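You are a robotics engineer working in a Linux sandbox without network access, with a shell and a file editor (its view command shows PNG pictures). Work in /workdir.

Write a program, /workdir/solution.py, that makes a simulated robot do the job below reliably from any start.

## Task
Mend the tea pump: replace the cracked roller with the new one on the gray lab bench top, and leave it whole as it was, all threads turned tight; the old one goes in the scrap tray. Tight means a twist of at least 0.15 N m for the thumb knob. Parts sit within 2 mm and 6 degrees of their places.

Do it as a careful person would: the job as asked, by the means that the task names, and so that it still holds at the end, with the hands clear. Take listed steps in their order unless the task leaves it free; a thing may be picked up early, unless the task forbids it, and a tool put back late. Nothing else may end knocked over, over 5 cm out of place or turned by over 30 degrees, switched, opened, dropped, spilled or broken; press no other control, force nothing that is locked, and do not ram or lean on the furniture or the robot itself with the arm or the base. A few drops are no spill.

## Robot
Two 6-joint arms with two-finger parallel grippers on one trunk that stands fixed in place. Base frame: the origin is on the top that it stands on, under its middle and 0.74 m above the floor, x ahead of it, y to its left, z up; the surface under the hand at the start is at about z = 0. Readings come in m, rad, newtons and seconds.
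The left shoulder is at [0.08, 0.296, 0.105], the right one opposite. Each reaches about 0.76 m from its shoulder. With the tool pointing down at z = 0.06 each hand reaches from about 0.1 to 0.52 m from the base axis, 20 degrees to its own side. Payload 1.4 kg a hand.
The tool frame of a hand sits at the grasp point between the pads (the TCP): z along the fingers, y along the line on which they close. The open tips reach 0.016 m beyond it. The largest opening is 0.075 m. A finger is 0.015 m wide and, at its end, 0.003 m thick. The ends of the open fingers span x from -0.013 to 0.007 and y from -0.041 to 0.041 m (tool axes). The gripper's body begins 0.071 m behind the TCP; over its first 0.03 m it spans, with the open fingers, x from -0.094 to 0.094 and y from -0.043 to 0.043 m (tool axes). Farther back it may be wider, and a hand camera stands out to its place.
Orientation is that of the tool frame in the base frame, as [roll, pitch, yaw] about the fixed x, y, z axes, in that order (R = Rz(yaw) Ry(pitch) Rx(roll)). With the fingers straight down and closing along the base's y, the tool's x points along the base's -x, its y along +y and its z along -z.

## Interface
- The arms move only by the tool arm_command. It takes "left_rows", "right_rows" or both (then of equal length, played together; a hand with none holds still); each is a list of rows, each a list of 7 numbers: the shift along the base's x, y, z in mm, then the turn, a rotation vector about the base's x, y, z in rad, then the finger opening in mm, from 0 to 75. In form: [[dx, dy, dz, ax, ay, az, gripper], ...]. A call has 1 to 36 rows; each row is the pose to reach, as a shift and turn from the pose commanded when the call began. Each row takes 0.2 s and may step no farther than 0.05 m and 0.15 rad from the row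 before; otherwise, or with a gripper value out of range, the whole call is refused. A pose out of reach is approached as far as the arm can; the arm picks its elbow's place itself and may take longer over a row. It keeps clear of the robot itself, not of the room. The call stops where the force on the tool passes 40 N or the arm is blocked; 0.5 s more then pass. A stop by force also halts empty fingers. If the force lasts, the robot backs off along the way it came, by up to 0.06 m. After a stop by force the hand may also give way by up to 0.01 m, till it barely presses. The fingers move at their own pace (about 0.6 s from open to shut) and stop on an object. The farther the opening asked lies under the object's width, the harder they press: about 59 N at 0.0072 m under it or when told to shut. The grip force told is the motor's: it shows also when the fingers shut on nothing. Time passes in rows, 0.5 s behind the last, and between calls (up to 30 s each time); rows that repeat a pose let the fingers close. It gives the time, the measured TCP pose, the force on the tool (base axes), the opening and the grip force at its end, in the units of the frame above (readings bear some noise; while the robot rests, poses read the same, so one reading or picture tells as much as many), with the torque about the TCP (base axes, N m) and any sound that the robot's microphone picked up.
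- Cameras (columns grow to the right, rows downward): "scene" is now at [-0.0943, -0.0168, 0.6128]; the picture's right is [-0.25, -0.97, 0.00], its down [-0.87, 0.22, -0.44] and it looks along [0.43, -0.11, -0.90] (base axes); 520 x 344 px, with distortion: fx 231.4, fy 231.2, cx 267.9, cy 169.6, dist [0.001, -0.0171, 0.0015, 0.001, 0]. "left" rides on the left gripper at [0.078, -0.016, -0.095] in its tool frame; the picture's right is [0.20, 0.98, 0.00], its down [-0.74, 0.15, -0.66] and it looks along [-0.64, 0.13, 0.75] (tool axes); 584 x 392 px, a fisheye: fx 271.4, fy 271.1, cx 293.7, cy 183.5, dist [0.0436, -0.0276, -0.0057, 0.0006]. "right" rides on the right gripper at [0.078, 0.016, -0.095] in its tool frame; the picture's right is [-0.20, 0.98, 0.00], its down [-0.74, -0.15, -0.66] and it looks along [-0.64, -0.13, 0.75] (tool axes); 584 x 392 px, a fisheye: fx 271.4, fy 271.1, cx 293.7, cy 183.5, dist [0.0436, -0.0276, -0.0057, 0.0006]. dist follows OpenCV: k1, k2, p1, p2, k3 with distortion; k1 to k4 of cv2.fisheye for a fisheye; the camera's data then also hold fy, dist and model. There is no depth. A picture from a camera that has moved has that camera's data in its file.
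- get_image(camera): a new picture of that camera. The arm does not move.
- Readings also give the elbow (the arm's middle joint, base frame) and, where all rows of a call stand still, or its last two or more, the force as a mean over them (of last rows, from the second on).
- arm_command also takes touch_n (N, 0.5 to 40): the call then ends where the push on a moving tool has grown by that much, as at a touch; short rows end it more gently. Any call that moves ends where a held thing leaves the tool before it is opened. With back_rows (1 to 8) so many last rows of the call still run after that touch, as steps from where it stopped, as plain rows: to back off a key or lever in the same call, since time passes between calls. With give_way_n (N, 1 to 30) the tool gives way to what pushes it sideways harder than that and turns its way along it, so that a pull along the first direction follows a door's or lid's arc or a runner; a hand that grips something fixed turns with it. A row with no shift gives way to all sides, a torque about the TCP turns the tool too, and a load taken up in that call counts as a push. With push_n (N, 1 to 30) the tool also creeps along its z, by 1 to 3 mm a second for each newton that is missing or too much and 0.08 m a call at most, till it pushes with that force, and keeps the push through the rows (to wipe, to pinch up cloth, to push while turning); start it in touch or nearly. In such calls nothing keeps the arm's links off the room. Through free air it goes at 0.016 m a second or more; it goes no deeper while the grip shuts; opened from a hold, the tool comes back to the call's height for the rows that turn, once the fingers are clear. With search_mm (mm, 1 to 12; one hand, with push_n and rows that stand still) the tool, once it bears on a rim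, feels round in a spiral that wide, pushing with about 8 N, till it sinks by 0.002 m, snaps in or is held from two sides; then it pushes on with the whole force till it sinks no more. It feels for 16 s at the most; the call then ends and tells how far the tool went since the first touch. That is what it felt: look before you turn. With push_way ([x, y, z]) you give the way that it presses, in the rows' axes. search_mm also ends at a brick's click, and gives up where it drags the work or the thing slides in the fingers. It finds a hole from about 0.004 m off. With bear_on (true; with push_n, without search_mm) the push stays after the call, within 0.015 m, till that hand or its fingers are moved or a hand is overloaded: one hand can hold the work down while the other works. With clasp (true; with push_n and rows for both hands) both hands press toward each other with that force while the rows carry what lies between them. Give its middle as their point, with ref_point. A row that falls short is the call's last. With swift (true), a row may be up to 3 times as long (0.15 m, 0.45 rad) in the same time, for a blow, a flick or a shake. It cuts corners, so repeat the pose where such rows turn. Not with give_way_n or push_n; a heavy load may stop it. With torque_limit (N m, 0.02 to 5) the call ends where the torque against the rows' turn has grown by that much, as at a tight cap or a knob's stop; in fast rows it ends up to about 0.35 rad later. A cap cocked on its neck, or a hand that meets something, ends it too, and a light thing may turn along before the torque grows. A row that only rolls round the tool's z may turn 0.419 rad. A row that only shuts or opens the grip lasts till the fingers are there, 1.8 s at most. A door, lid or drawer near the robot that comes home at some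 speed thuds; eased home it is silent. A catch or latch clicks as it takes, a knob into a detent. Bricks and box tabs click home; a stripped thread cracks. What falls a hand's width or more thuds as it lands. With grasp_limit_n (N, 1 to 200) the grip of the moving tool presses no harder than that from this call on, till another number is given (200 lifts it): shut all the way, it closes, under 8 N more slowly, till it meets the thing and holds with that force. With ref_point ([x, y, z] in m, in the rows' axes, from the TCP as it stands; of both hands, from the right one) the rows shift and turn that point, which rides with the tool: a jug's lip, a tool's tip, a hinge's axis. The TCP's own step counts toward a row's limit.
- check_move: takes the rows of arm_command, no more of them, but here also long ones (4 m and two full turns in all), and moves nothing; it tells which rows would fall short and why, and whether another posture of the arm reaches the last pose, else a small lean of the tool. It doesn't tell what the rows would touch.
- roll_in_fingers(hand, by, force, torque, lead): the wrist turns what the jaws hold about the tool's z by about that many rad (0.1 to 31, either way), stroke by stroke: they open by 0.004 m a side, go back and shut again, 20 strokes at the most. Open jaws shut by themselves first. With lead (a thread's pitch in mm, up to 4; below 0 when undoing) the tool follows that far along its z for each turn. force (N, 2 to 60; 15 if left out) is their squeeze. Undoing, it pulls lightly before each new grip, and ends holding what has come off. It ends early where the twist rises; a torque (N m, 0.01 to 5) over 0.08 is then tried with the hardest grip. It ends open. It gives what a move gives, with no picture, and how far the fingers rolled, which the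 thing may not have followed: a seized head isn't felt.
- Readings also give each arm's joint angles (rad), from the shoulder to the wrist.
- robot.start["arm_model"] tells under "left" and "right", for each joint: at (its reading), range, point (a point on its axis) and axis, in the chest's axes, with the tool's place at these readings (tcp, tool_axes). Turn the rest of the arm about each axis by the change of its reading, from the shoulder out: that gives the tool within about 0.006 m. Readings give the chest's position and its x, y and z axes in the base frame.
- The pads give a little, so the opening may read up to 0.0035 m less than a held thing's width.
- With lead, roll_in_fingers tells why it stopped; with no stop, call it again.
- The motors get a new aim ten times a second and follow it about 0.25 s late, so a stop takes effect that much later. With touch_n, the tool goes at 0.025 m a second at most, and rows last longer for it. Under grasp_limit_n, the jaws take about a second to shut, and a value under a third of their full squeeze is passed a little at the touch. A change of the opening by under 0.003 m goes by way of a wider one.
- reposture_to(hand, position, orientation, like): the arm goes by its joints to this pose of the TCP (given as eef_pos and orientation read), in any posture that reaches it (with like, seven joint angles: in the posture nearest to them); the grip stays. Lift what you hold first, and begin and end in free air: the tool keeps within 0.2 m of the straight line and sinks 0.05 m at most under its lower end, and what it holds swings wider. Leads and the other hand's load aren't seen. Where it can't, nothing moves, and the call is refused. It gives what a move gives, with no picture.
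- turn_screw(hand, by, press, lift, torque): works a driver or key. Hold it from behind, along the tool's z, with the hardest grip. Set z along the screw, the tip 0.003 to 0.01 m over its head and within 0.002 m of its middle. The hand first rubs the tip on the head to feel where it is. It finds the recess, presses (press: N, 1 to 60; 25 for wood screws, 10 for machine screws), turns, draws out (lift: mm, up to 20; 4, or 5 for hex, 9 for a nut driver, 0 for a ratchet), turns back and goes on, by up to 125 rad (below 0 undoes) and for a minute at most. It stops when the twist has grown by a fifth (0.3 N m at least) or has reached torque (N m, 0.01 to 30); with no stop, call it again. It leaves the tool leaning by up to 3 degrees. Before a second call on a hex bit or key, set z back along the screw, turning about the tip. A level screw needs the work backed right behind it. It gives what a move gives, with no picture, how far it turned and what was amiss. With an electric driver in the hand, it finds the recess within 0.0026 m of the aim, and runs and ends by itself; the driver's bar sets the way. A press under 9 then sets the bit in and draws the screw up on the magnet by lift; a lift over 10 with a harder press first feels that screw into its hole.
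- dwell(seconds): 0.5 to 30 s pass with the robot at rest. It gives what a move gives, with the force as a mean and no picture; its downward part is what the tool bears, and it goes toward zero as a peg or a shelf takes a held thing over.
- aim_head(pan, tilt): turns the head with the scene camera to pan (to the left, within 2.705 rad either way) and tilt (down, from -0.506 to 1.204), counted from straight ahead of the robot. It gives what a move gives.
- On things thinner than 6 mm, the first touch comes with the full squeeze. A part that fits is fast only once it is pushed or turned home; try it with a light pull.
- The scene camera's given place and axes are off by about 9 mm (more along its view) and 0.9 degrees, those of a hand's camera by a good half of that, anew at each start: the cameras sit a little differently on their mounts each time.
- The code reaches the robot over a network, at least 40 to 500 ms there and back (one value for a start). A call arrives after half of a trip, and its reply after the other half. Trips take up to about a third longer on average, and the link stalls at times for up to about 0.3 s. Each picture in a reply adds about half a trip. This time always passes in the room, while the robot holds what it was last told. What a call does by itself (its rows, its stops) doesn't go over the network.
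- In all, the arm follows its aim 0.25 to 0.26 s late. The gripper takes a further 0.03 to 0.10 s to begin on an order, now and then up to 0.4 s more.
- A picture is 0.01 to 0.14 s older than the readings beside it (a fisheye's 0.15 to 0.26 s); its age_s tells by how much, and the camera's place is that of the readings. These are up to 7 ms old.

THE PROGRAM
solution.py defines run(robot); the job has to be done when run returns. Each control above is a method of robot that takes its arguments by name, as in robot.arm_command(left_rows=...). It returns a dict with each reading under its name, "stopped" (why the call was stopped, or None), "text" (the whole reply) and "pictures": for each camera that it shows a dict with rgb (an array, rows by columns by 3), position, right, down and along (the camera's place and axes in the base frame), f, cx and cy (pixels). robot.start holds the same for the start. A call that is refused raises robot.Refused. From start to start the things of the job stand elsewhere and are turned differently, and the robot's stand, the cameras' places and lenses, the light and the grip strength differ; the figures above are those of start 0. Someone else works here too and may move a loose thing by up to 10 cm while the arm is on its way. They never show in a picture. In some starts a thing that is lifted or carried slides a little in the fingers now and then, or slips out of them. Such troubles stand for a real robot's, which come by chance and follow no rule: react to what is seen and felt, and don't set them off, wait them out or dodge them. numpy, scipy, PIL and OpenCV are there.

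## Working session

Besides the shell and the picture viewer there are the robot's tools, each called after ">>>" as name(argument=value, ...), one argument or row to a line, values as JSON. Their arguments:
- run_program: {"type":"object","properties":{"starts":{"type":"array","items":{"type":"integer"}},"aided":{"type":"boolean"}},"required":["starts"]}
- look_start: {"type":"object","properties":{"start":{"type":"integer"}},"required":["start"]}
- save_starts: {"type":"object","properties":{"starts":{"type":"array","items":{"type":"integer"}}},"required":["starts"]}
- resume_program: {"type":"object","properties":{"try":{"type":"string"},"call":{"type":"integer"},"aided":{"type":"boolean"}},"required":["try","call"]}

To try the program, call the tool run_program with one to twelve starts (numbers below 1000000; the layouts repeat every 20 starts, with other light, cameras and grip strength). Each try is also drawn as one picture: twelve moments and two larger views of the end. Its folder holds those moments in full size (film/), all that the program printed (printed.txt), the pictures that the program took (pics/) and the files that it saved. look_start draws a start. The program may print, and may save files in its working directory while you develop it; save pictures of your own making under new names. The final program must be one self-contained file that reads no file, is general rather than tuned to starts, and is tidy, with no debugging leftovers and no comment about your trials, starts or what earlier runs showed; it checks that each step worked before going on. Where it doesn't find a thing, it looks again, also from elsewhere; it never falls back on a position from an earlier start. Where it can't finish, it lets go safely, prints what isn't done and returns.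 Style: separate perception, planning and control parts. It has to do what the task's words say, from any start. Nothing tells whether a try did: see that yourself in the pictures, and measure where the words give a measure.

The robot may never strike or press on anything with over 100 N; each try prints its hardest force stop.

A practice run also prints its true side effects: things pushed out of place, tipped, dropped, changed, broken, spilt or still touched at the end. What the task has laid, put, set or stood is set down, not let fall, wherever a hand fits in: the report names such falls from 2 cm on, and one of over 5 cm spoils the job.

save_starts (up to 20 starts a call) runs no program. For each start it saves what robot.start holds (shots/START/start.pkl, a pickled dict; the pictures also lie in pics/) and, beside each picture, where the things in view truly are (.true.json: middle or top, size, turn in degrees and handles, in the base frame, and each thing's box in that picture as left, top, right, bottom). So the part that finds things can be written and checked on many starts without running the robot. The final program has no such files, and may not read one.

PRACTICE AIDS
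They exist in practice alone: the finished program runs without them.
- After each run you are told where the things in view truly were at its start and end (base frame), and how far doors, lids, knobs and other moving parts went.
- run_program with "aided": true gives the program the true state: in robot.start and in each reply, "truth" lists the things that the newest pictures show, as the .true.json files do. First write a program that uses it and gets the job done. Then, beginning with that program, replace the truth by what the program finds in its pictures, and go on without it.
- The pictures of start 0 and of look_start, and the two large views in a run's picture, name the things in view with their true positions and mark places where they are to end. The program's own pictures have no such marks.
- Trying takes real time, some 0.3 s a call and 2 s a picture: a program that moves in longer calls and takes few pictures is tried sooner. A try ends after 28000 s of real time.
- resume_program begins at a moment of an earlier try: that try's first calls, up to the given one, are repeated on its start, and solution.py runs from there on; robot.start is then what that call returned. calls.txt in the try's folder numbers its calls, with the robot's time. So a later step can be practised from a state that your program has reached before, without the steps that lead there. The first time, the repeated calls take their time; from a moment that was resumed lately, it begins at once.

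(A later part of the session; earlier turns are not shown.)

```bash
cd /workdir; cat src/20* src/35*
```

```text
# ======================================================================================
# The pump and the hand. The world's origin is on the bench under the pump's shaft, x runs
# toward its hose wall, y along its bridge. A part's origin is the middle of its underside.
# ======================================================================================

@dataclass(eq=False)
class Body:
    """Solids that move as one. A body is recognised by the top face of its first solid."""

    solids: list
    pose: np.ndarray = None
    name: str = ""
    period: float = 0.0  # the turn after which it looks the same; 0 if it is round

    def holes(self):
        return [solid for solid in self.solids if solid.colour == "hole"]

    def bulk(self):
        return [solid for solid in self.solids if not isinstance(solid, Circle)]

    def clearance(self, points):
        """How far each world point is from the body."""
        local = apply(inverse(self.pose), points)
        return np.min([np.maximum(solid.beside(local), np.maximum(solid.foot - local[..., 2], local[..., 2] - solid.top))
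                       for solid in self.bulk()], axis=0)

    def at(self, pose):
        return replace(self, pose=pose)


@dataclass(eq=False)
class Part(Body):
    width: float = 0.0  # between the fingers
    pinch: float = 0.0  # the height at which it is gripped
    tips: tuple = ()  # the heights of the tips of the posts over which it goes
    tumbles: tuple = ()  # the tilts at which it can rest and look otherwise than upright
    threaded: bool = False
    snaps: bool = False
    seat: np.ndarray = None  # its pose in the whole pump
    fast: bool = False  # it has been pressed or screwed home
    adrift: bool = False  # it has been handled, and not since been seen to stand on the bench or in its seat

    @property
    def height(self):
        return self.solids[0].top

    @property
    def gape(self):
        """The opening with which the fingers pass round it."""
        return self.width + 12

    def middle(self):
        return apply(self.pose, self.height / 2 * UP)

    def levels(self):
        """The heights of its corners."""
        return np.concatenate([apply(self.pose, solid.corners())[:, 2] for solid in self.bulk()])

    def tumbled(self):
        return tilt_of(self.pose) > QUARTER / 2

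    def on_post(self):
        return self.seat is not None and apart(self.pose, self.seat) < 2.5 and tilt_of(self.pose) < 15 * DEG

    def seated(self):
        return self.on_post() and abs(self.pose[2, 3] - self.seat[2, 3]) < 2

    def seen_at(self, pose):
        """Takes on a pose or, of those that look the same, the one nearest to its last."""
        yaw = 0.0 if self.pose is None else yaw_of(inverse(pose) @ self.pose)
        self.pose = pose @ upright(0, 0, 0, yaw - (wrap(yaw, self.period) if self.period else 0))

    def put_on(self, foot, turned):
        """The pose in which, turned like that, it touches a level face and has its middle over the foot."""
        part = self.at(turned)
        return shifted(turned, np.subtract(foot, (*part.middle()[:2], part.levels().min())))

    def seated_at(self, spot, height):
        return replace(self, pose=upright(*spot, height), seat=upright(*spot, height))


STUDS = [(0.0, 56.0), (0.0, -56.0)]
PINS = [(19 * np.cos(angle), 19 * np.sin(angle)) for angle in (np.pi, np.pi / 3, -np.pi / 3)]
SHAFT = (0.0, 0.0)
STUD_TIP, SHAFT_TIP, PIN_TIP = 125.0, 116.5, 97.5
ROLLER_SEAT, DISC_SEAT, COLLAR_SEAT, BRIDGE_SEAT, KNOB_SEAT = 65.0, 89.0, 97.0, 108.0, 116.0
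THREAD_LENGTH, THREAD_PITCH = 5.0, 0.8
TRAY_FLOOR = 4.0

PUMP = Body([
    Box("blue", (-45.6, -67.75, 52.4), (61.9, 67.75, 60), bevel=1.25),
    Box("blue", (52.4, -43.9, 54), (62, 43.9, 82), bevel=0.4),
    Box("wood", (-59.6, -84.7, 0), (74.7, 84.7, 12.1), bevel=1.2),
    Box("wood", (-38, -65, 10), (54, 65, 52), traced=False),
    Cylinder("blue", 43, 58, 73.5, traced=False),
    Circle("wood", 35.25, 75.15, bevel=-0.5, arc=(QUARTER, 3 * QUARTER), count=60),
    *[Cylinder("steel", 7, 58, BRIDGE_SEAT, stud, traced=False) for stud in STUDS],
    *[Cylinder("steel", 2.5, 58, STUD_TIP, stud, traced=False) for stud in STUDS],
    *[Cylinder("steel", 2.5, 58, PIN_TIP, pin, traced=False) for pin in PINS],
    Cylinder("steel", 3, 58, SHAFT_TIP, traced=False),
], np.eye(4), "pump", 2 * np.pi)

TRAY = Part([Box("yellow", (-40, -55, 0), (40, 55, 25), bevel=2.0)], None, "scrap tray", np.pi)
TRAY_SHELL = Body([Box("yellow", (-40, -55, 0), (40, 55, TRAY_FLOOR)),
                   *[Box("yellow", (x - 2, -55, 0), (x + 2, 55, 25)) for x in (-38, 38)],
                   *[Box("yellow", (-40, y - 2, 0), (40, y + 2, 25)) for y in (-53, 53)]])

MAST = Body([Cylinder("mast", 54, 0, 50), Cylinder("mast", 38, 50, 100), Cylinder("mast", 22, 100, 600)])
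PEDESTAL = Body([Cylinder("arm", 56, 0, 150)])
RESTING_ARM = Body([Box("arm", (-95, -48, -300), (250, 48, 200))])  # with the room under it, in tool axes

KNOB = Part([Cylinder("black", 11.93, 3.9, 14, bevel=1.0), Cylinder("black", 7, 0, 4, traced=False),
             Circle("bore", 2.6, 14), Circle("bore", 2.6, 0)],
            None, "thumb knob", 0.0, 24, 7.0, (STUD_TIP,), (QUARTER, np.pi), threaded=True)
BRIDGE = Part([Box("metal", (-16, -68, 0), (16, 68, 8), bevel=0.3),
               *[Circle("hole", 3.85, 8, spot) for spot in (SHAFT, *STUDS)]],
              None, "bridge", np.pi, 32, 5.0, (STUD_TIP, SHAFT_TIP))
COLLAR = Part([Cylinder("red", 11, 0, 10.5, bevel=0.5), Circle("hole", 3.4, 10.5)],
              None, "shaft collar", 0.0, 22, 6.0, (SHAFT_TIP,), (QUARTER,), snaps=True)
DISC = Part([Cylinder("yellow", 27, 0, 8, bevel=0.2), Circle("hole", 3.5, 8),
             *[Circle("hole", 3.1, 8, pin) for pin in PINS]],
            None, "rotor disc", 2 * np.pi / 3, 54, 5.3, (SHAFT_TIP, PIN_TIP))
ROLLER = Part([Cylinder("white", 9, 0, 24, bevel=0.5), Circle("hole", 3.1, 24, count=26)],
              None, "new roller", 0.0, 18, 18.5, (PIN_TIP,), (QUARTER,))
CRACKED = replace(ROLLER, solids=[Cylinder("brown", 9, 0, 24, bevel=0.5), *ROLLER.holes()], name="cracked roller")

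FINGER_CORNERS = np.array([(-50.26, 2.2, -35.0), (-6.94, -0.25, 13.67), (5.62, 0.4, 16.11),
                           (6.2, 2.79, 14.63), (6.27, 7.51, -12.38), (6.15, 23.53, -50.69)])
FINGER_PIECES = [
    np.vstack([FINGER_CORNERS[1:5], [(6.2, 0, -12.4), (-30, 1, -12.4), (-30, 7.5, -12.4)]]),
    np.vstack([FINGER_CORNERS[[0, 4, 5]], [(6.2, 0, -12.4), (-30, 1, -12.4), (6, 0, -72), (6, 26, -72), (6, 27, -55),
                                           (-80, 2, -70)]]),
]
PALM = np.array([(x, y, z) for x, z in ((8, -66), (8, -100)) for y in np.linspace(-60, 60, 7)])
TIP_REACH = 15.5
SHUT, WIDE_OPEN = 0.0, 75.0
PINCH = np.array([0.0, 0.0, TIP_REACH - 4])
ROLL_AXIS = np.array([-44.0, 0.0, 0.0])
WRIST_SKIN = np.array([*itertools.product(np.linspace(-95, 30, 6), (-32, 0, 32), (-136, -200, -265)),
                       *itertools.product(np.linspace(50, 250, 11), (-32, 32), (-240,))])


def on_finger(points, sign, opening):
    """Points of one finger, in tool axes."""
    return (np.asarray(points, float) + (0, opening / 2, 0)) * (1, sign, 1)


def finger_outline(opening):
    ridges = []
    for sign in (-1, 1):
        corners, inside = on_finger(FINGER_CORNERS, sign, opening), on_finger((-3, 3, -20), sign, opening)
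        for start, end, count in zip(corners, corners[1:], (24, 5, 1, 12, 20)):
            ridges.append(Ridge("black", start, end, inside, count))
    return ridges


@functools.lru_cache
def hand_skin(opening):
    """Points all over the fingers, the gripper's body and its camera, in tool axes."""
    finger = []
    for depth in (*np.arange(TIP_REACH, -20, -3.0), *np.arange(-24, -70, -8.0)):
        back = -7 - 0.89 * (TIP_REACH - depth)
        thickness = np.interp(depth, (-70, -50.7, -12.4, TIP_REACH), (27, 23.5, 7.5, 2.8))
        finger += [(x, y, depth) for x in np.linspace(back, 6.2, 3 - int(back / 4)) for y in (0, thickness)]
    body = itertools.product(np.linspace(-94, 8, 9), np.linspace(-45, 45, 8), (-68, -100))
    camera = itertools.product(np.linspace(20, 96, 7), (-26, -9, 9, 26), (-86, -115))
    return np.vstack([on_finger(finger, -1, opening), on_finger(finger, 1, opening), list(body), list(camera)])


# ======================================================================================
# Perception: finding things on the bench
# ======================================================================================

CELL = 2.0
FLAT = spread(4, 4, 1.2, 0.3 * DEG, 0.3 * DEG, 7 * DEG)
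ASKEW = spread(4, 4, 5, 10 * DEG, 10 * DEG, 7 * DEG)
ON_POST = spread(0.4, 0.4, 2, DEG, DEG, 2 * DEG)


def likely_poses(view, body, centre, radius, count):
    """Upright poses near a place at which the top face has its colour and its holes, the best first."""
    face = body.solids[0]
    cells = level_grid(centre, radius + 60, CELL, centre[2] + face.top)
    pixels = view.project(cells)
    seen = sample(view.usable, pixels)
    match, light = sample(view.match(face.colour), pixels) * seen, sample(view.light, pixels)
    ring = np.abs(np.linalg.norm(level_grid((0, 0), 6, CELL), axis=2) - 6) < 0.5
    pits = ramp(cv2.erode(light, ring.astype(np.uint8)) - light, 0, 0.2) * seen
    pits = cv2.GaussianBlur(cv2.dilate(pits, np.ones((3, 3))), (0, 0), 0.6)

    yaws = np.arange(0, max(body.period, DEG), (3 if body.holes() else 10) * DEG)
    best, best_yaw = np.zeros(seen.shape), np.zeros(seen.shape)
    for yaw in yaws:
        outside = face.beside(apply(upright(0, 0, 0, -yaw), level_grid((0, 0), 110, CELL)))
        inner, outer = outside < -1, (outside > 3) & (outside < 11)
        score = cv2.filter2D(match, -1, inner / inner.sum() - outer / outer.sum())
        offsets = [apply(upright(0, 0, 0, yaw), (*hole.centre, 0))[1::-1] / CELL for hole in body.holes()]
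        if offsets:
            score += 0.7 * np.min([ndimage.shift(pits, -np.round(offset), order=0) for offset in offsets], axis=0)
        best, best_yaw = np.maximum(best, score), np.where(score > best, yaw, best_yaw)

    best[np.linalg.norm(cells[..., :2] - np.asarray(centre)[:2], axis=2) > radius] = 0
    poses = []
    while len(poses) < count and best.max() > 0.15:
        peak = np.unravel_index(best.argmax(), best.shape)
        poses.append(upright(*cells[peak][:2], centre[2], best_yaw[peak]))
        DEV.scores = DEV.scores + [best.max()] if len(poses) > 1 else [best.max()]  #DEV
        best[np.linalg.norm(cells - cells[peak], axis=2) < 20] = 0
    return poses


def refine(view, part, others, freedom):
    """Fits a part that is about where it is thought to be. The freedom is that of its middle, in the world's axes."""
    covariance = carried(freedom, shifted(part.pose, -part.middle()))
    fit = fit_outline(view, part, covariance, others, (10, 4, 3))
    if part.period and isinstance(part.solids[0], Cylinder) and fit.support > 0.4 and fit.holes < 0.6:
        turned = [part.at(fit.pose @ upright(0, 0, 0, yaw)) for yaw in np.linspace(-0.5, 0.5, 15) * part.period]
        fit = max((fit_outline(view, guess, covariance, others, (6, 3)) for guess in turned), key=lambda trial: trial.matched)
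    if fit.support > 0.4:  #DEV
        DEV.say('refine', part.name, fit.matched, fit.traced, fit.holes, part.at(fit.pose).middle(), yaw_of(fit.pose) / DEG, tilt_of(fit.pose) / DEG, DEV.true(part))  #DEV
    return fit


def floor_under(points, bodies):
    """The height of the highest upward face at each point's place."""
    return np.max([np.where(solid.beside(apply(inverse(body.pose), points)) < 0, body.pose[2, 3] + solid.top, 0)
                   for body in bodies for solid in body.bulk()], axis=0)


def fit_resting(view, part, others):
    """Fits a part as resting flat on what is under it or, if it is adrift and that is clearly better, askew."""
    foot = (*part.middle()[:2], floor_under(part.middle(), others) if part.adrift else 0.0)
    flat = refine(view, part.at(part.put_on(foot, squared(part.pose))), others, FLAT)
    if not part.adrift or flat.support > 0.85:
        return flat
    askew = refine(view, part, others, ASKEW)
    return askew if askew.support > max(0.6, flat.support + 0.12) else flat


def resting_poses(view, part, glimpse, others):
    """All the poses in which a part may rest to appear in a view where it was glimpsed."""
    if not part.adrift:
        return [glimpse]
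    eye = view.pose[:3, 3] - part.height * UP
    ray = glimpse[:3, 3] - eye
    feet = eye + np.outer(np.arange(0, STUD_TIP, 0.5) - eye[2], ray / ray[2])
    turns = [glimpse] + [attitude(yaw, tilt) for tilt in part.tumbles
                         for yaw in np.arange(12 if tilt == QUARTER else 1) * 30 * DEG]
    return [part.put_on(foot, turned) for foot in feet[np.abs(floor_under(feet, others) - feet[:, 2]) < 0.25]
            for turned in turns]


def find_pump(view, bodies):
    """The pose of the robot's base in the world, from a view that is placed in the base frame; or None."""
    for guess in likely_poses(view, PUMP, (280, 0, 0), 330, 15):
        base = make_pose(-guess[:3, 3])
        for _ in range(2):
            move, score = match_colours(view.moved(base), bodies, spread(14, 14, 0.1, 1e-4, 1e-4, 15 * DEG))
            base = inverse(move) @ base
        DEV.say('pump', score)  #DEV
        if score > 0.72:
            fit = fit_outline(view.moved(base), PUMP, spread(3, 3, 0.1, 1e-4, 1e-4, 3 * DEG), bodies[1:], (4, 3))
            return inverse(fit.pose) @ base
    return None


def sight_pump(view, covariance, others):
    """Fits the pump in a hand's view, first by its colours if it may lie far from where it is expected."""
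    if np.trace(covariance[3:, 3:]) < DEG ** 2:
        return fit_outline(view, PUMP, covariance, others, (10, 5, 4))
    start, _ = match_colours(view, [PUMP, *others], covariance)
    return fit_outline(view, PUMP, covariance, others, (20, 10, 5, 4), start)


def brownness(view, roller, others):
    """How much of what is in sight of a roller's top is brown; None if too little is in sight."""
    points = apply(roller.pose, [6 * heading(angle) + roller.height * UP for angle in np.arange(24) * 15 * DEG])
    eye = view.pose[:3, 3]
    hits, _ = cast_rays(others, eye, unit(points - eye))
    points = points[view.sees(points) & (hits.min(0) > np.linalg.norm(points - eye, axis=1))]
    return sample(view.match("wood"), view.project(points)[None]).mean() if len(points) >= 8 else None


class Workplace:
    """What is known of the bench: where the things of the job are, and where else it is bare."""

    CELL, RADIUS = 4.0, 560.0

    def __init__(self):
        self.knobs = [KNOB.seated_at(stud, KNOB_SEAT) for stud in STUDS]
        self.bridge = BRIDGE.seated_at(SHAFT, BRIDGE_SEAT)
        self.collar = COLLAR.seated_at(SHAFT, COLLAR_SEAT)
        self.disc = DISC.seated_at(SHAFT, DISC_SEAT)
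        self.rollers = [ROLLER.seated_at(pin, ROLLER_SEAT) for pin in PINS]
        self.cracked_roller, self.new_roller, self.tray = replace(CRACKED), replace(ROLLER), replace(TRAY)
        self.cells = level_grid((0, 0), self.RADIUS, self.CELL)
        self.bare = np.zeros(self.cells.shape[:2], bool)
        self.known = np.zeros_like(self.bare)
        self.depth = self.clutter = np.zeros(self.bare.shape)  # how far inside other things, and how high these may be

    def bodies(self, *left_out):
        every = (PUMP, *self.knobs, self.bridge, self.collar, self.disc, *self.rollers, self.new_roller, self.tray)
        return [TRAY_SHELL.at(body.pose) if body is self.tray else body
                for body in every if body.pose is not None and body not in left_out]

    def mark_cracked(self, roller):
        self.rollers[self.rollers.index(roller)] = self.cracked_roller
        self.cracked_roller.pose = self.cracked_roller.seat = self.new_roller.seat = roller.seat

    def in_tray(self, part):
        return part.middle()[2] < self.tray.height and self.tray.clearance((*part.middle()[:2], self.tray.middle()[2])) < -6

    def glimpses(self, view, part, centre, radius):
        """Places round a centre where a view shows something like a part, and where no other thing was before."""
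        others = self.bodies(part)
        if part.adrift:
            others = [body for body in others if isinstance(body, Part) and body.solids[0].colour == part.solids[0].colour]
        poses = likely_poses(view.without(others, 1), part, centre, radius, 12)
        return [pose for pose in poses if self.look_up(self.depth, pose[:3, 3]) < 10 - part.solids[0].beside(np.zeros(3))][:5]

    def search(self, view, part, centre, radius):
        """The pose of a part that a view shows within some way of a place, or None."""
        others, glimpses, fits = self.bodies(part), self.glimpses(view, part, (*centre[:2], 0), radius), []
        if part.adrift and np.linalg.norm(centre[:2]) < radius:
            glimpses += self.glimpses(view, part, (0, 0, DISC_SEAT), 90)
            fits = [refine(view, part.at(raised(part.seat, lift)), others, ON_POST)
                    for lift in np.arange(0, part.tips[0] - part.seat[2, 3] + 3, 4.5)]
        fits += [fit_resting(view, part.at(pose), others)
                 for glimpse in glimpses for pose in resting_poses(view, part, glimpse, others)]
        best = max(fits, key=lambda fit: fit.evidence, default=None)
        return best.pose if best and best.evidence > 10 else None

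    def follow(self, view, part):
        """The pose of a part that should be where it was last seen but may have been moved, or None."""
        fit = fit_resting(view, part, self.bodies(part))
        elsewhere = None if fit.support > 0.75 else self.search(view, part, part.middle(), 130)
        return fit.pose if elsewhere is None and fit.support > 0.45 else elsewhere

    def map_bench(self, view):
        """Adds the bare bench in a view. Unknown things are taken to be tall if they are large."""
        pixels = view.project(self.cells)
        brush = np.linalg.norm(level_grid((0, 0), 14, self.CELL), axis=2) < 14
        patches = ndimage.binary_opening(sample(view.bare(), pixels) > 0.5, brush)
        self.bare |= ndimage.binary_propagation(self.distance_to(~patches) > 40, mask=patches)
        self.known |= sample(view.usable - view.without(self.bodies(), 5).usable, pixels) > 0.5
        self.depth = self.distance_to(self.bare | self.known)
        large = self.distance_to(self.depth > 45) < 65
        self.clutter = np.minimum(np.where(large, 175 + 1.2 * self.depth, 3 * self.depth), 250) * ~self.known

    def block_under(self, part):
        self.bare &= part.clearance(self.cells + part.middle()[2] * UP) > 10

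    def burial(self, points):
        """How deep the deepest of some points comes into the clutter, with a margin."""
        return (self.look_up(self.clutter, points) + 25 - np.maximum(points[:, 2], 25)).clip(0, 200).max()

    def distance_to(self, cells):
        return self.CELL * ndimage.distance_transform_edt(~cells)

    def look_up(self, grid, points):
        indices = np.round((points[..., :2] + self.RADIUS) / self.CELL).astype(int).clip(0, len(grid) - 1)
        return grid[indices[..., 1], indices[..., 0]]

    def room(self, *left_out):
        """For each cell, the distance to the nearest thing on the bench."""
        room = self.distance_to(~self.bare)
        return np.min([room] + [body.clearance(self.cells + 4 * UP) for body in self.bodies(*left_out)], axis=0)
```

```bash
cd /workdir; cat src/40*; cat dev/driver_drop.py; cat dev/driver_full.py; cat dev/final.sh dev/build.sh; cat header.txt
```

```text
# ======================================================================================
# Perception: where a hand truly is
# ======================================================================================

JOINTS = [0, 1, 3, 4, 5, 6]


def tool_down(position, yaw):
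    """A tool pose with the fingers straight down and the hand's camera looking toward the yaw."""
    return upright(*position, yaw) @ np.diag([-1.0, 1.0, -1.0, 1.0])


def pinching(point, yaw, lean=0.0):
    """The tool pose that has a point between the fingertips, leaning about the line on which they close."""
    return tool_down(point + 5 * abs(np.sin(lean)) * UP, yaw) @ make_pose(turn=(0, -lean, 0)) @ make_pose(-PINCH)


class ArmModel:
    """An arm's kinematics, with a Kalman filter for the errors of its readings.

    The errors are: a twist of the whole arm about the pump (6) and about its own foot (6), the
    zeros of the joints (6), the sag of two wrist joints (2) and a twist of the tool (6).
    """

    PRIOR = spread(*[15, 12, 1, 0.1 * DEG, 0.1 * DEG, 2 * DEG], *[4] * 3, *[DEG] * 3, *[1.2 * DEG] * 3,
                   *[2.2 * DEG] * 3, 0.01 * DEG, 0.01 * DEG, *[0.5] * 3, *[0.25 * DEG] * 3)
    PLAY = spread(*[0.5] * 3, *[0.15 * DEG] * 3)

    def __init__(self, description, chest, base):
        self.zero = np.array(description["at"])[JOINTS]
        self.low, self.high = (np.array(description["range"])[JOINTS] + (0.03, -0.03)).T
        self.points = np.array(description["point"])[JOINTS] * 1000 + chest
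        self.axes = unit(np.array(description["axis"], float)[JOINTS])
        self.tool_at_zero = make_pose(np.array(description["tcp"]) * 1000 + chest,
                                      turn_vector(np.array(description["tool_axes"]).T))
        self.base = base
        self.errors, self.covariance = np.zeros(len(self.PRIOR)), self.PRIOR

    def chain(self, joints):
        """The tool's pose in the base frame, and a point and the axis of each joint."""
        link, points, axes = np.eye(4), [], []
        for point, axis, angle in zip(self.points, self.axes, joints - self.zero):
            step = make_pose(point, axis * angle)
            step[:3, 3] -= step[:3, :3] @ point
            link = link @ step
            points.append(link[:3, :3] @ point + link[:3, 3])
            axes.append(link[:3, :3] @ axis)
        return link @ self.tool_at_zero, np.array(points), np.array(axes)

    def read_pose(self, joints):
        return self.chain(joints)[0]

    def true_pose(self, joints, errors=None):
        errors = self.errors if errors is None else errors
        tool, points, axes = self.chain(joints)
        lever = apply(tool, (-40, 0, -100)) - points[3:5]
        angles = joints + errors[12:18]
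        angles[3:5] += errors[18:20] * (lever[:, 0] * axes[3:5, 1] - lever[:, 1] * axes[3:5, 0])
        foot = twisted(make_pose(self.points[0]), errors[6:12]) @ make_pose(-self.points[0])
        return twisted(twisted(np.eye(4), errors[:6]) @ self.base @ foot @ self.read_pose(angles), errors[20:])

    def _approach(self, forward, frame, goal, joints, margin):
        """Damped Newton steps toward a pose. At a joint's limit the place is kept and the tool leans."""
        weights = np.array([1.0] * 3 + [12.0] * 3)
        low, high = self.low + margin, self.high - margin
        joints = np.clip(joints, low, high)
        for _ in range(25):
            pose = forward(joints)
            miss = np.r_[frame.T @ (goal[:3, 3] - pose[:3, 3]), frame.T @ turn_vector(goal[:3, :3] @ pose[:3, :3].T)] * weights
            tool, points, axes = self.chain(joints)
            jacobian = np.c_[np.cross(axes, tool[:3, 3] - points), axes].T * weights[:, None]
            for _ in range(3):
                step = np.linalg.solve(jacobian.T @ jacobian + (1e-3 + 0.02 * miss @ miss) * np.eye(6), jacobian.T @ miss)
                blocked = np.where(step > 0, joints >= high, joints <= low) & (step != 0)
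                if not blocked.any():
                    break
                jacobian[:, blocked] = 0
            joints = np.clip(joints + step / max(1, np.abs(step).max() / 0.4), low, high)
            if np.abs(step).max() < 3e-4:
                break
        return joints

    def joints_of_reading(self, pose, rough_joints):
        return self._approach(self.read_pose, np.eye(3), pose, rough_joints, -1.0)

    def trunk(self):
        """The pose of the robot's base, as far as this arm has learnt it."""
        return twisted(np.eye(4), self.errors[:6]) @ self.base

    def foot(self):
        return apply(self.trunk(), self.points[0])

    def bearing(self, position):
        """The direction in which the arm reaches out to a place."""
        offset = np.asarray(position)[:2] - self.foot()[:2]
        return np.arctan2(offset[1], offset[0])

    def roll(self, tool):
        """How far the wrist is rolled at a tool pose."""
        return wrap(yaw_of(tool) + np.pi - self.bearing(apply(tool, ROLL_AXIS - 130 * UP)))

    def solve(self, goal):
        """Joint readings at which the tool truly is at the goal, or as near as it gets."""
        roll = self.roll(goal)
        swing = wrap(yaw_of(goal) + np.pi - roll - yaw_of(self.base))
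        guess = np.array([swing * np.sign(self.axes[0, 2]), 0.3, 1.6, 1.24, np.pi / 2, roll * np.sign(self.axes[5, 2])])
        return self._approach(self.true_pose, self.base[:3, :3], goal, guess, 0.06 * ramp(goal[2, 3], 145, 175))

    def skin(self, tool, opening):
        """Points all over the hand, the wrist and the forearm, in tool axes."""
        return np.vstack([hand_skin(opening), apply(upright(*ROLL_AXIS, self.roll(tool)), WRIST_SKIN)])

    def leeway(self, goal):
        """How far the joints stay from their limits at a pose; negative if it is out of reach."""
        joints = self.solve(goal)
        miss = twist_between(goal, self.true_pose(joints))
        return np.minimum(joints - self.low, self.high - joints).min() - np.linalg.norm(miss * ([0.02] * 3 + [1] * 3))

    def _sensitivity(self, joints, errors):
        """How the world seems to move, seen from the hand, with each error."""
        pose = self.true_pose(joints, errors)
        steps = np.sqrt(np.diag(self.PRIOR)) * 1e-3
        return np.array([twist_between(np.eye(4), pose @ inverse(self.true_pose(joints, errors + step)))
                         for step in np.diag(steps)]).T / steps

    def uncertainty(self, joints, play=1.0):
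        sensitivity = self._sensitivity(joints, self.errors)
        at_tool = sensitivity[:, -6:]
        return sensitivity @ self.covariance @ sensitivity.T + play ** 2 * at_tool @ self.PLAY @ at_tool.T

    def learn(self, joints, tool, noise):
        """Takes in a sighting of the tool's true pose."""
        errors = self.errors
        for _ in range(3):
            sensitivity = self._sensitivity(joints, errors)
            at_tool = sensitivity[:, -6:]
            total = sensitivity @ self.covariance @ sensitivity.T + at_tool @ self.PLAY @ at_tool.T + noise
            gain = self.covariance @ sensitivity.T @ np.linalg.inv(total)
            surprise = twist_between(np.eye(4), self.true_pose(joints, errors) @ inverse(tool))
            errors = self.errors + gain @ (surprise + sensitivity @ (errors - self.errors))
        self.errors, self.covariance = errors, self.covariance - gain @ total @ gain.T
import sys; sys.path.insert(0,'/workdir/dev')
import lib, numpy as np
from lib import DEV, Hand
SEED=1; RATE=0.012
def run(robot):
    rng=np.random.default_rng(SEED+int(abs(robot.start['left_eef_pos'][0]*1e4+robot.start['right_eef_pos'][1]*1e6))); send=Hand._send; dropped={}
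    def _send(s,rows,**o):
        p=s.load
        if p and dropped.get(id(p),0)<1 and len(rows)>4 and not (p.on_post() and p.pose[2,3]<p.tips[0]):
            k=int(rng.geometric(RATE))
            if k<len(rows)-2:
                dropped[id(p)]=1; r=s.link.call('arm_command',**{s.side+'_rows':rows[:k]+[rows[k-1][:6]+[p.width+3.]]*3+[rows[k-1][:6]+[0.]]*2})
                s.aim=s.reading=lib.told_pose(r,s.side); DEV.say('DROP',p.name,(s.pose()@s.hold)[:3,3]); rows=[[0.]*7]
        return send(s,rows,**o)
    Hand._send=_send
    lib.run(DEV.wrap(robot))
import sys; sys.path.insert(0,'/workdir/dev')
import lib
def run(robot):
    lib.run(lib.DEV.wrap(robot))
#!/bin/bash
cd /workdir; cat header.txt src/*.py | grep -v '#DEV$' > solution.py; python -m py_compile solution.py && wc -l solution.py; grep -n "DEV\|save_state" solution.py
#!/bin/bash
# dev library = all sources with the DEV lines
cd /workdir; (echo "from devtools import DEV, save_state"; cat src/*.py) > dev/lib.py
"""Mends the tea pump: takes it apart, swaps the cracked roller for the new one and puts it together again.

Perception fits the outlines of known shapes to the pictures. The pump serves as the landmark by which
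each hand learns where it truly is. Planning chooses hands, grasps, ways and parking places. Control
moves the hands, checks each step by sight or by feel, and recovers from mishaps.
"""
```

```bash
cd /workdir; cat runs/020_start7/printed.txt | head -30; grep -n "MISHAP\|=====\|DROP" runs/020_start7/log.txt | cut -c1-200
```

```text
Setback: something is in the way under the thumb knob.
Setback: no hand gets at the shaft collar.
Setback: no hand gets at the shaft collar.
Setback: no hand gets at the shaft collar.
Setback: no hand gets at the shaft collar.
Setback: no hand gets at the shaft collar.
Not done: fitting the shaft collar; fitting the bridge; fitting the thumb knob; fitting the thumb knob.
26:[28] ===== finding the pump, the scrap tray and the new roller [] 64.8 cpu 7.3
56:[55] DROP thumb knob [-46.86 144.42   6.42]
59:[56] MISHAP something is in the way under the thumb knob
78:[69] ===== taking off the thumb knob [] 207.5 cpu 7.6
121:[108] ===== taking off the thumb knob [] 322.3 cpu 6.6
148:[131] ===== taking off the bridge [] 354.6 cpu 3.3
172:[149] ===== taking off the shaft collar [] 388.6 cpu 3.6
195:[169] ===== taking off the rotor disc [] 425.8 cpu 4.2
199:[171] ===== finding the cracked roller [] 432.2 cpu 0.4
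230:[194] ===== scrapping the cracked roller [] 471.7 cpu 6.7
264:[224] ===== fitting the new roller [] 540.5 cpu 6.3
296:[257] ===== fitting the rotor disc [] 597.5 cpu 5.3
307:[263] MISHAP no hand gets at the shaft collar
314:[267] MISHAP no hand gets at the shaft collar
321:[271] MISHAP no hand gets at the shaft collar
328:[275] MISHAP no hand gets at the shaft collar
335:[279] MISHAP no hand gets at the shaft collar
337:[281] ===== fitting the shaft collar ['fitting the shaft collar'] 653.0 cpu 17.5
338:[281] ===== fitting the bridge ['fitting the shaft collar', 'fitting the bridge'] 653.0 cpu 0.0
339:[281] ===== fitting the thumb knob ['fitting the shaft collar', 'fitting the bridge', 'fitting the thumb knob'] 653.0 cpu 0.0
340:[281] ===== fitting the thumb knob ['fitting the shaft collar', 'fitting the bridge', 'fitting the thumb knob', 'fitting the thumb knob'] 653.0 cpu 0.0
```

```bash
cd /workdir; cat dev/devtools.py; cat dev/mc.py; cat dev/sm.py
```

```text
import numpy as np, cv2, os, pickle, sys
from scipy.spatial.transform import Rotation
np.set_printoptions(suppress=True,linewidth=170,precision=2)
class Dev:
    def __init__(s): s.calls=0; s.pics=0; s.on=False; s.log=[]; s.n=0; s.quiet=False; s.t=0
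    def tw(s,a,b):
        d=np.linalg.inv(a)@b; return np.r_[d[:3,3],np.degrees(Rotation.from_matrix(d[:3,:3]).as_rotvec())].round(2)
    def say(s,*a):
        if not s.quiet: print(f'[{s.calls}]',*[round(float(x),2) if isinstance(x,(float,np.floating)) else x for x in a],file=open('log.txt','a') if s.on else None)
    def fit(s,view,body,res):
        if not hasattr(view,'fits'): view.fits=[]; view.call=s.calls
        view.fits.append((res.debug[0].pixels,res.debug[1]))
        if s.on:
            os.makedirs('ov',exist_ok=True); cv2.imwrite(f'ov/{view.call:04d}.jpg',s.draw(view)[...,::-1],[1,92])
    def draw(s,view,crop=None,z=2):
        crop=crop or (0,0,view.rgb.shape[1],view.rgb.shape[0])
        im=cv2.resize(view.rgb[crop[1]:crop[3],crop[0]:crop[2]].astype(np.uint8),None,fx=z,fy=z,interpolation=cv2.INTER_CUBIC)
        for px,ws in getattr(view,'fits',[]):
            for u,w in zip(px,ws):
                p=((u+0.5-crop[:2])*z-0.5); cv2.circle(im,(int(round(p[0])),int(round(p[1]))),1,(0,255,0) if w>0.15 else (255,0,255),-1)
        return im
    def true(s,body):
        if not hasattr(s,'truth') or not hasattr(s,'P'): return ''
        n={'new roller':'roller','bridge':'bearing bridge'}.get(body.name,body.name)
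        c=[((np.array(t['centre'])*1000-s.P).round(0),t['yaw'],t['tilt']) for t in s.truth if t['name']==n and 'centre' in t]
        if not c: return 'unseen'
        c=min(c,key=lambda e:np.linalg.norm(e[0]-body.pose[:3,3])); return f'TRUE {c[0]} {c[1]} {c[2]}'
    def steps(s,m,steps): return steps
    def cpu(s):
        import time; t=time.process_time(); d=t-s.t; s.t=t; return f'cpu {d:.1f}'
    def keep(s,name,obj):
        if s.on: os.makedirs('st',exist_ok=True); pickle.dump(obj,open(f'st/{s.calls:04d}_{name}.pkl','wb'))
    def wrap(s,robot):
        s.on=True; s.calls=0; s.log=[]
        for t in robot.start.get('truth') or []:
            if t['name']=='bearing bridge' and not hasattr(s,'P'): s.P=np.array(t['centre'])*[1000,1000,0]
        class W:
            start=robot.start; Refused=robot.Refused
            def __getattr__(self,n):
                if n.startswith('__'): raise AttributeError(n)
                def f(**k):
                    r=getattr(robot,n)(**k); s.calls+=1
                    os.makedirs('raw',exist_ok=True)
                    if r.get('pictures'): pickle.dump(r,open(f'raw/{s.calls:04d}.pkl','wb'))
                    else:
                        with open('raw/moves.pkl','ab') as o: pickle.dump((s.calls,n,k,r),o)
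                    if r.get('truth'): s.truth=r['truth']
                    extra=[l for l in r['text'].split('\n') if not l.startswith(('time_s','left_','right_','chest','head pan','taken','left joints','right joints'))]
                    if extra: s.say('   TEXT',n,' | '.join(extra))
                    return r
                return f
        return W()
DEV=Dev()
def tile(ims,out,cols=2):
    while len(ims)%cols: ims=ims+[ims[0]*0]
    cv2.imwrite(out,np.vstack([np.hstack(ims[i:i+cols]) for i in range(0,len(ims),cols)])[...,::-1])
def save_state(m,name):
    r=m.link.robot; m.link.robot=None; rd=m.link.readings; m.link.readings={k:v for k,v in rd.items() if k!='pictures'}
    DEV.keep(name,(m,getattr(DEV,'P',None))); m.link.robot=r; m.link.readings=rd
def load_state(path,robot):
    m,P=pickle.load(open(path,'rb')); m.link.robot=robot
    if P is not None: DEV.P=P
    return m
"""Offline Monte-Carlo: park the parts, move each by up to 100 mm, see whether a grasp exists."""
from lib import *
import lib,sys,glob,pickle,time,collections
Hand.may_go=lambda s,g:True
rng=np.random.default_rng(1); DEV.quiet=True
for f in sys.argv[1:]:
    m,P=pickle.load(open(sorted(glob.glob(f'../runs/{f}/st/*scrap.pkl'))[-1],'rb')); w=m.workplace; C=collections.Counter(); t=time.time()
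    for p in [w.new_roller,w.disc,w.collar,w.bridge,*w.knobs[::-1]]:
        p0=p.pose; room=w.room(p); fp=level_grid((0,0),90,4.).reshape(-1,3); fp=fp[p.solids[0].beside(fp)<0]; k=0
        while k<8:
            q=shifted(swung(p0,rng.normal()*0.1),rng.uniform(55,100)*heading(rng.uniform(0,6.3)))
            if w.look_up(room,apply(q,fp)).min()<3: continue
            k+=1; p.pose=q; g=m.planner.grasp(p,p.seat)
            if g: C['ok']+=1
            else:
                g=m.planner.grasp(p); C['repark' if g else 'NONE']+=1
                print('  ',p.name,(q[:2,3]).round(),(q[:2,3]+P[:2]).round(),round(yaw_of(q)/DEG),g and (g.hand.side,round(g.lean/DEG),g.offset))
        p.pose=p.seat
    print(f,P[:2],dict(C),round(time.time()-t),flush=True)
"""Short summary of runs."""
import sys,glob,re,numpy as np
for d in sorted(glob.glob(f'/workdir/runs/{sys.argv[1]}*'),key=lambda s:int(s.split('start')[-1])):
    L=open(d+'/log.txt').read().split('\n')
    n=lambda k:sum(k in l for l in L)
    looks=[tuple(map(int,l.split()[3:5])) for l in L if '] look ' in l]
    holds=[tuple(map(int,l.split()[2:4])) for l in L if ']    hold ' in l]
    cpu=sum(float(l.split('cpu ')[1]) for l in L if ' cpu ' in l)
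    tw=[l.split()[3] for l,k in zip(L,L[1:]) if 'tighten' in l and 'tighten' not in k]
    texts={re.sub(r'.*TEXT \w+ ','',l)[:60] for l in L if 'TEXT' in l}-{'heard: snap','every row is in reach'}
    print(d.split('/')[-1],'mishap',n('MISHAP'),'thread',n('] thread'),'spiral',n('spiral'),'unanch',sum(a<60 or a<=0.65*b for a,b in looks),'/',len(looks),'weakhold',sum(a<12 or a<=0.5*b for a,b in holds),'wider',n('wider'),'cpu',round(cpu),tw,texts or '')
```

```bash
cd /workdir; sed -n '50,80p;149,172p;297,312p' runs/020_start7/log.txt | cut -c1-220
```

```text
[50] release [-48.01 143.99   0.02  -0.13   0.02 -30.  ] 2.92
[51]       lag [ 1.15  2.04 -0.07]
[52] look right 80 82 innov [0.17 0.14 0.91 0.01 0.28 0.08] at [-47.99 144.32  66.85]
[52]    hold 38 38 [-0.2   1.43  0.52 -0.18 -0.01  0.  ] [-47.4  146.15  49.43  -0.15   0.27 -29.73] TRUE [-48. 145.  56.] -37.0 1
[54] look right 86 90 innov [-0.09 -0.29  0.88  0.07  0.18  0.04] at [-49.55 142.48  25.55]
[54]    hold 38 38 [-0.21  1.34  0.64 -0.06  0.01  0.01] [-48.97 144.3    8.26   0.22   0.16 -29.67] TRUE [-49. 144.  16.] -37.0 1
[55] DROP thumb knob [-46.86 144.42   6.42]
[56] down 1.0 [-46.86 144.42   6.42] [-0.4 -1.2  0.1]
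[56] down 4.0 [-46.86 144.42   6.42] [-0.4 -1.2  0.1]
[56] MISHAP something is in the way under the thumb knob
[57]       lag [-0.44  0.22 -0.27]
[58] look right 61 65 innov [ 0.05  0.04  0.2  -0.    0.06  0.  ] at [-48.78 142.76 159.1 ]
[58]    wider 0.45 0.98 [ 0.04 -0.1  -4.74 -2.87 -0.74 -0.05]
[58]    hold 41 42 [ 0. -0.  0.  0. -0.  0.] [-48.57 143.19 136.42  -2.76  -0.2  -30.07] TRUE [-48. 144. 142.] -36.0 0
[58] release [  16.    128.      0.01    0.05   -0.01 -120.  ] 3.82
[59]       lag [-0.8   1.1   0.74]
[60] look right 188 214 innov [ 1.18 -0.15  0.73 -0.07  0.03 -0.  ] at [ 12.76 129.53  72.28]
[60]    hold 42 42 [-0.1   0.1  -0.12  0.18  0.04 -0.  ] [  14.24  129.28   49.51   -0.05    0.41 -119.82] TRUE [ 14. 129.  56.] -126.0 2
[62] look right 100 200 innov [ 1.21 -0.25  0.36 -0.22  0.04  0.04] at [ 14.03 127.73  31.59]
[62]    hold 40 42 [-0.04  0.02  0.02  0.27  0.08 -0.01] [  15.4   127.43    8.96   -0.01    0.25 -120.06] TRUE [ 15. 127.  15.] -126.0 2
[63] down 1.0 [ 15.91 130.06   1.6 ] [0.7 0.5 3.4]
[63] down 4.0 [ 15.91 130.06   1.6 ] [0.7 0.5 3.4]
[66]       lag [-0.91 -0.67 -3.59]
[67] look right 140 210 innov [ 0.36 -0.4   0.63 -0.12  0.01  0.03] at [ 13.79 129.29  50.05]
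[67] refine thumb knob 68 68 0.0 [ 16.43 129.69   6.88] -120.05 0.02 TRUE [ 16. 130.   7.] -126.0 0
[68]       lag [ 0.13 -2.18 -1.97]
[69] look right 79 79 innov [ 0.07 -0.44 -0.11  0.12  0.03  0.02] at [  9.91 117.39 168.43]
[69] refine thumb knob 68 68 0.0 [ 16.22 129.72   6.63] -0.01 0.0 TRUE [ 16. 130.   7.] -126.0 0
[69] ===== taking off the thumb knob [] 207.5 cpu 7.6
[69] plan thumb knob ('right', 30, 8, (0, 0)) 5.22
[70]       lag [0.1  0.25 0.35]
[131] plan shaft collar ('right', 0, 0, (0, 0)) 5.23
[132]       lag [0.23 0.77 0.78]
[133] look right 233 242 innov [ 0.47  0.13 -0.11  0.07  0.   -0.1 ] at [  0.51   1.27 133.83]
[135] look right 227 240 innov [ 0.52  0.02 -0.04  0.11  0.   -0.05] at [  1.    -0.22 129.51]
[135] settled [ 0.96 -0.3   0.51]
[136] settled [-0.45 -0.15  0.3 ]
[137] took shaft collar 20.9 [-0.78 -0.    0.03]
[138]    TEXT arm_command heard: pop
[138]       lag [-0.45 -0.1  -0.53]
[139] look right 230 243 innov [-0.26  0.   -0.09 -0.05 -0.03  0.03] at [ -0.54  -0.26 141.1 ]
[139]    hold 25 33 [-0.22 -0.1  -0.08  0.    0.01 -0.02] [ -0.05  -0.38 123.49  -0.05   0.21  -0.09] TRUE [  0.   0. 129.] -90.0 0
[140]    TEXT check_move every row is in reach
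[140] release [-112.     48.      0.     -0.      0.01   60.  ] 4.93
[141]       lag [ 1.24 -0.43  2.33]
[142] look right 157 214 innov [ 0.15  0.44  0.12  0.08 -0.06 -0.04] at [-111.77   47.24   69.62]
[142]    hold 33 37 [-0.18 -0.13 -0.19 -0.   -0.09 -0.03] [-111.28   47.77   51.91    0.14   -0.47   60.  ] TRUE [-112.   47.   58.] -30.0 0
[144] look right 79 149 innov [ 0.08 -0.04  0.61 -0.05 -0.    0.02] at [-111.83   47.87   29.02]
[144]    hold 33 37 [-0.22 -0.05  0.    0.   -0.18 -0.01] [-111.45   48.41   11.5     0.25   -0.49   60.07] TRUE [-111.   48.   17.] -30.0 0
[145] down 1.0 [-112.27   47.91   -0.47] [-0.1 -0.1  3.8]
[145] down 4.0 [-112.27   47.91   -0.47] [-0.1 -0.1  3.8]
[148]       lag [-0.67 -1.94 -2.01]
[149] look right 107 185 innov [ 0.13 -0.07  0.87  0.01 -0.02  0.01] at [-113.8    45.76   41.71]
[149] refine shaft collar 59 65 0.75 [-112.41   48.08    4.74] 60.04 0.02 TRUE [-112.   48.    5.] -30.0 0
[149] ===== taking off the shaft collar [] 388.6 cpu 3.6
[258]    TEXT check_move every row is in reach
[258] plan shaft collar ('right', 15, 0, (0, 0)) 0.37
[259]    TEXT check_move every row is in reach
[259] plan shaft collar ('right', 15, 0, (0, 0)) 0.37
[260]       lag [0.75 0.55 3.58]
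[261] look right 197 242 innov [ 0.47 -0.54 -0.39  0.09 -0.04  0.09] at [-112.23   48.41   80.86]
[261] refine shaft collar 62 65 0.83 [-112.15   48.08    4.42] 60.06 0.01 TRUE [-112.   48.    5.] -30.0 0
[263] look right 84 141 innov [-0.22 -0.26  0.71 -0.02 -0.07 -0.04] at [-112.11   48.24   31.29]
[263] refine shaft collar 52 65 0.58 [-175.59   99.98    5.08] 0.04 0.02 TRUE [-175.   99.    5.] -22.0 0
[263] plan shaft collar None inf
[263] MISHAP no hand gets at the shaft collar
[265]       lag [ 0.32 -0.29 -1.17]
[266]       lag [ 0.24 -4.29  0.57]
[267] look right 277 312 innov [ 0.82 -0.16 -0.3   0.17 -0.14  0.11] at [-178.07   -5.01  170.5 ]
[267] refine shaft collar 63 65 1.0 [-175.17   99.76    4.96] -0.01 0.01 TRUE [-175.   99.    5.] -22.0 0
[267] plan shaft collar None inf
```

```bash
cd /workdir; for s in 8 11 4; do echo "== $s"; grep -n "MISHAP\|DROP" runs/020_start$s/log.txt | cut -c1-200; done
```

```text
== 8
117:[105] DROP bridge [-142.96  -15.8     6.9 ]
120:[106] MISHAP something is in the way under the bridge
132:[112] MISHAP the bridge left the fingers
179:[145] DROP shaft collar [ -0.16   0.13 142.13]
180:[146] MISHAP the shaft collar left the fingers
206:[152] MISHAP no hand gets at the shaft collar
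222:[156] MISHAP no hand gets at the shaft collar
233:[160] MISHAP no hand gets at the shaft collar
243:[164] MISHAP no hand gets at the shaft collar
== 11
113:[108] DROP bridge [ -0.02  -0.07 144.19]
114:[109] MISHAP the bridge left the fingers
237:[186] DROP cracked roller [-44.68 -88.64 143.34]
238:[187] MISHAP the cracked roller left the fingers
379:[193] MISHAP no hand gets at the cracked roller
533:[199] MISHAP no hand gets at the cracked roller
700:[205] MISHAP no hand gets at the cracked roller
832:[211] MISHAP no hand gets at the cracked roller
1044:[380] DROP thumb knob [ -6.06 149.49 141.76]
1045:[381] MISHAP the thumb knob left the fingers
== 4
84:[80] DROP thumb knob [ -1.21 -57.24 130.99]
136:[109] DROP bridge [ 66.11 224.88  -0.01]
160:[128] MISHAP arm_command was refused: the rows must be a list of 1 to 36 entries
162:[129] MISHAP the left hand was stopped: out of reach
235:[188] DROP cracked roller [  32.77 -149.83   85.59]
236:[189] MISHAP the cracked roller left the fingers
492:[240] DROP rotor disc [ -0.1    0.16 112.18]
493:[241] MISHAP the rotor disc left the fingers
```

```bash
cd /workdir; ls runs/020_start7/ov | tail -8; python - <<'E'
import cv2,numpy as np
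a=cv2.imread('runs/020_start7/ov/0267.jpg'); b=cv2.imread('runs/020_start7/ov/0263.jpg')
cv2.imwrite('v/a.png',np.vstack([a,b]))
E
```

```text
0247.jpg
0257.jpg
0261.jpg
0263.jpg
0267.jpg
0271.jpg
0275.jpg
0279.jpg
```

View /workdir/v/a.png

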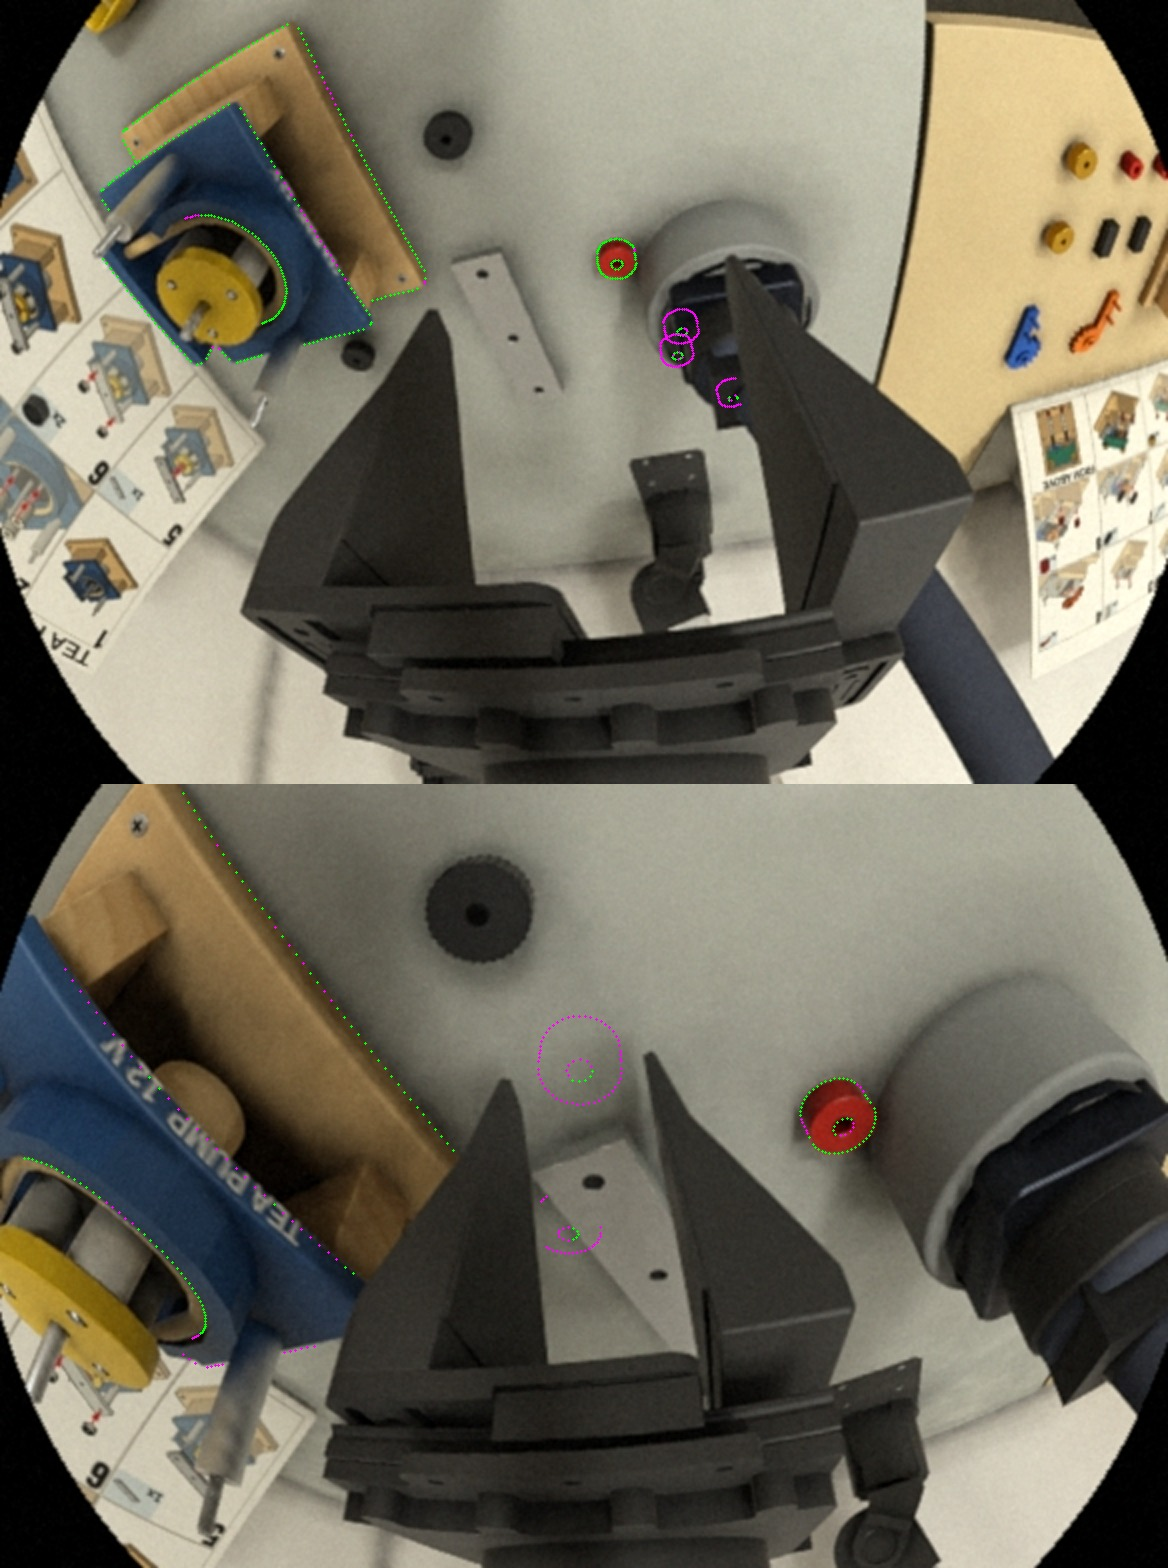

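```bash
cd /workdir/dev; cat ed.py; cat moved.py; python moved.py 2>&1 | tail -30; ls ../runs/020_start7/st | tail -12
```

```text
def sub(f,a,b):
    import glob
    f=glob.glob(f'/workdir/src/{f}*')[0]
    s=open(f).read(); assert s.count(a)==1,(f,a,s.count(a)); open(f,'w').write(s.replace(a,b))
"""Lists when things moved on the bench according to the truth in an aided run."""
import pickle,glob,sys,numpy as np
for d in sys.argv[1:]:
    last={}
    for f in sorted(glob.glob(f'{d}/raw/0*.pkl')):
        r=pickle.load(open(f,'rb')); c=int(f[-8:-4])
        for t in r.get('truth') or []:
            if 'centre' not in t: continue
            p=np.array(t['centre'])*1000; n=t['name']
            if n=='leaflet' and p[1]<-400 or n in('sample cup','cup lid','thumb knob','reusable straw') or (n!='leaflet' and p[2]>17): continue
            if n in last and np.linalg.norm(p-last[n][1])>6 and abs(p[2]-last[n][1][2])<1.1 and np.linalg.norm(p-last[n][1])<200: print(d.split('/')[-1],n,last[n][0],last[n][1].round(),last[n][2],'->',c,p.round(),t['yaw'])
            last[n]=(c,p,t['yaw'])
0149_remove.pkl
0169_remove.pkl
0171_inspect_rollers.pkl
0194_scrap.pkl
0224_fit.pkl
0257_fit.pkl
0263_mishap.pkl
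0267_mishap.pkl
0271_mishap.pkl
0275_mishap.pkl
0279_mishap.pkl
0281_fit.pkl
```

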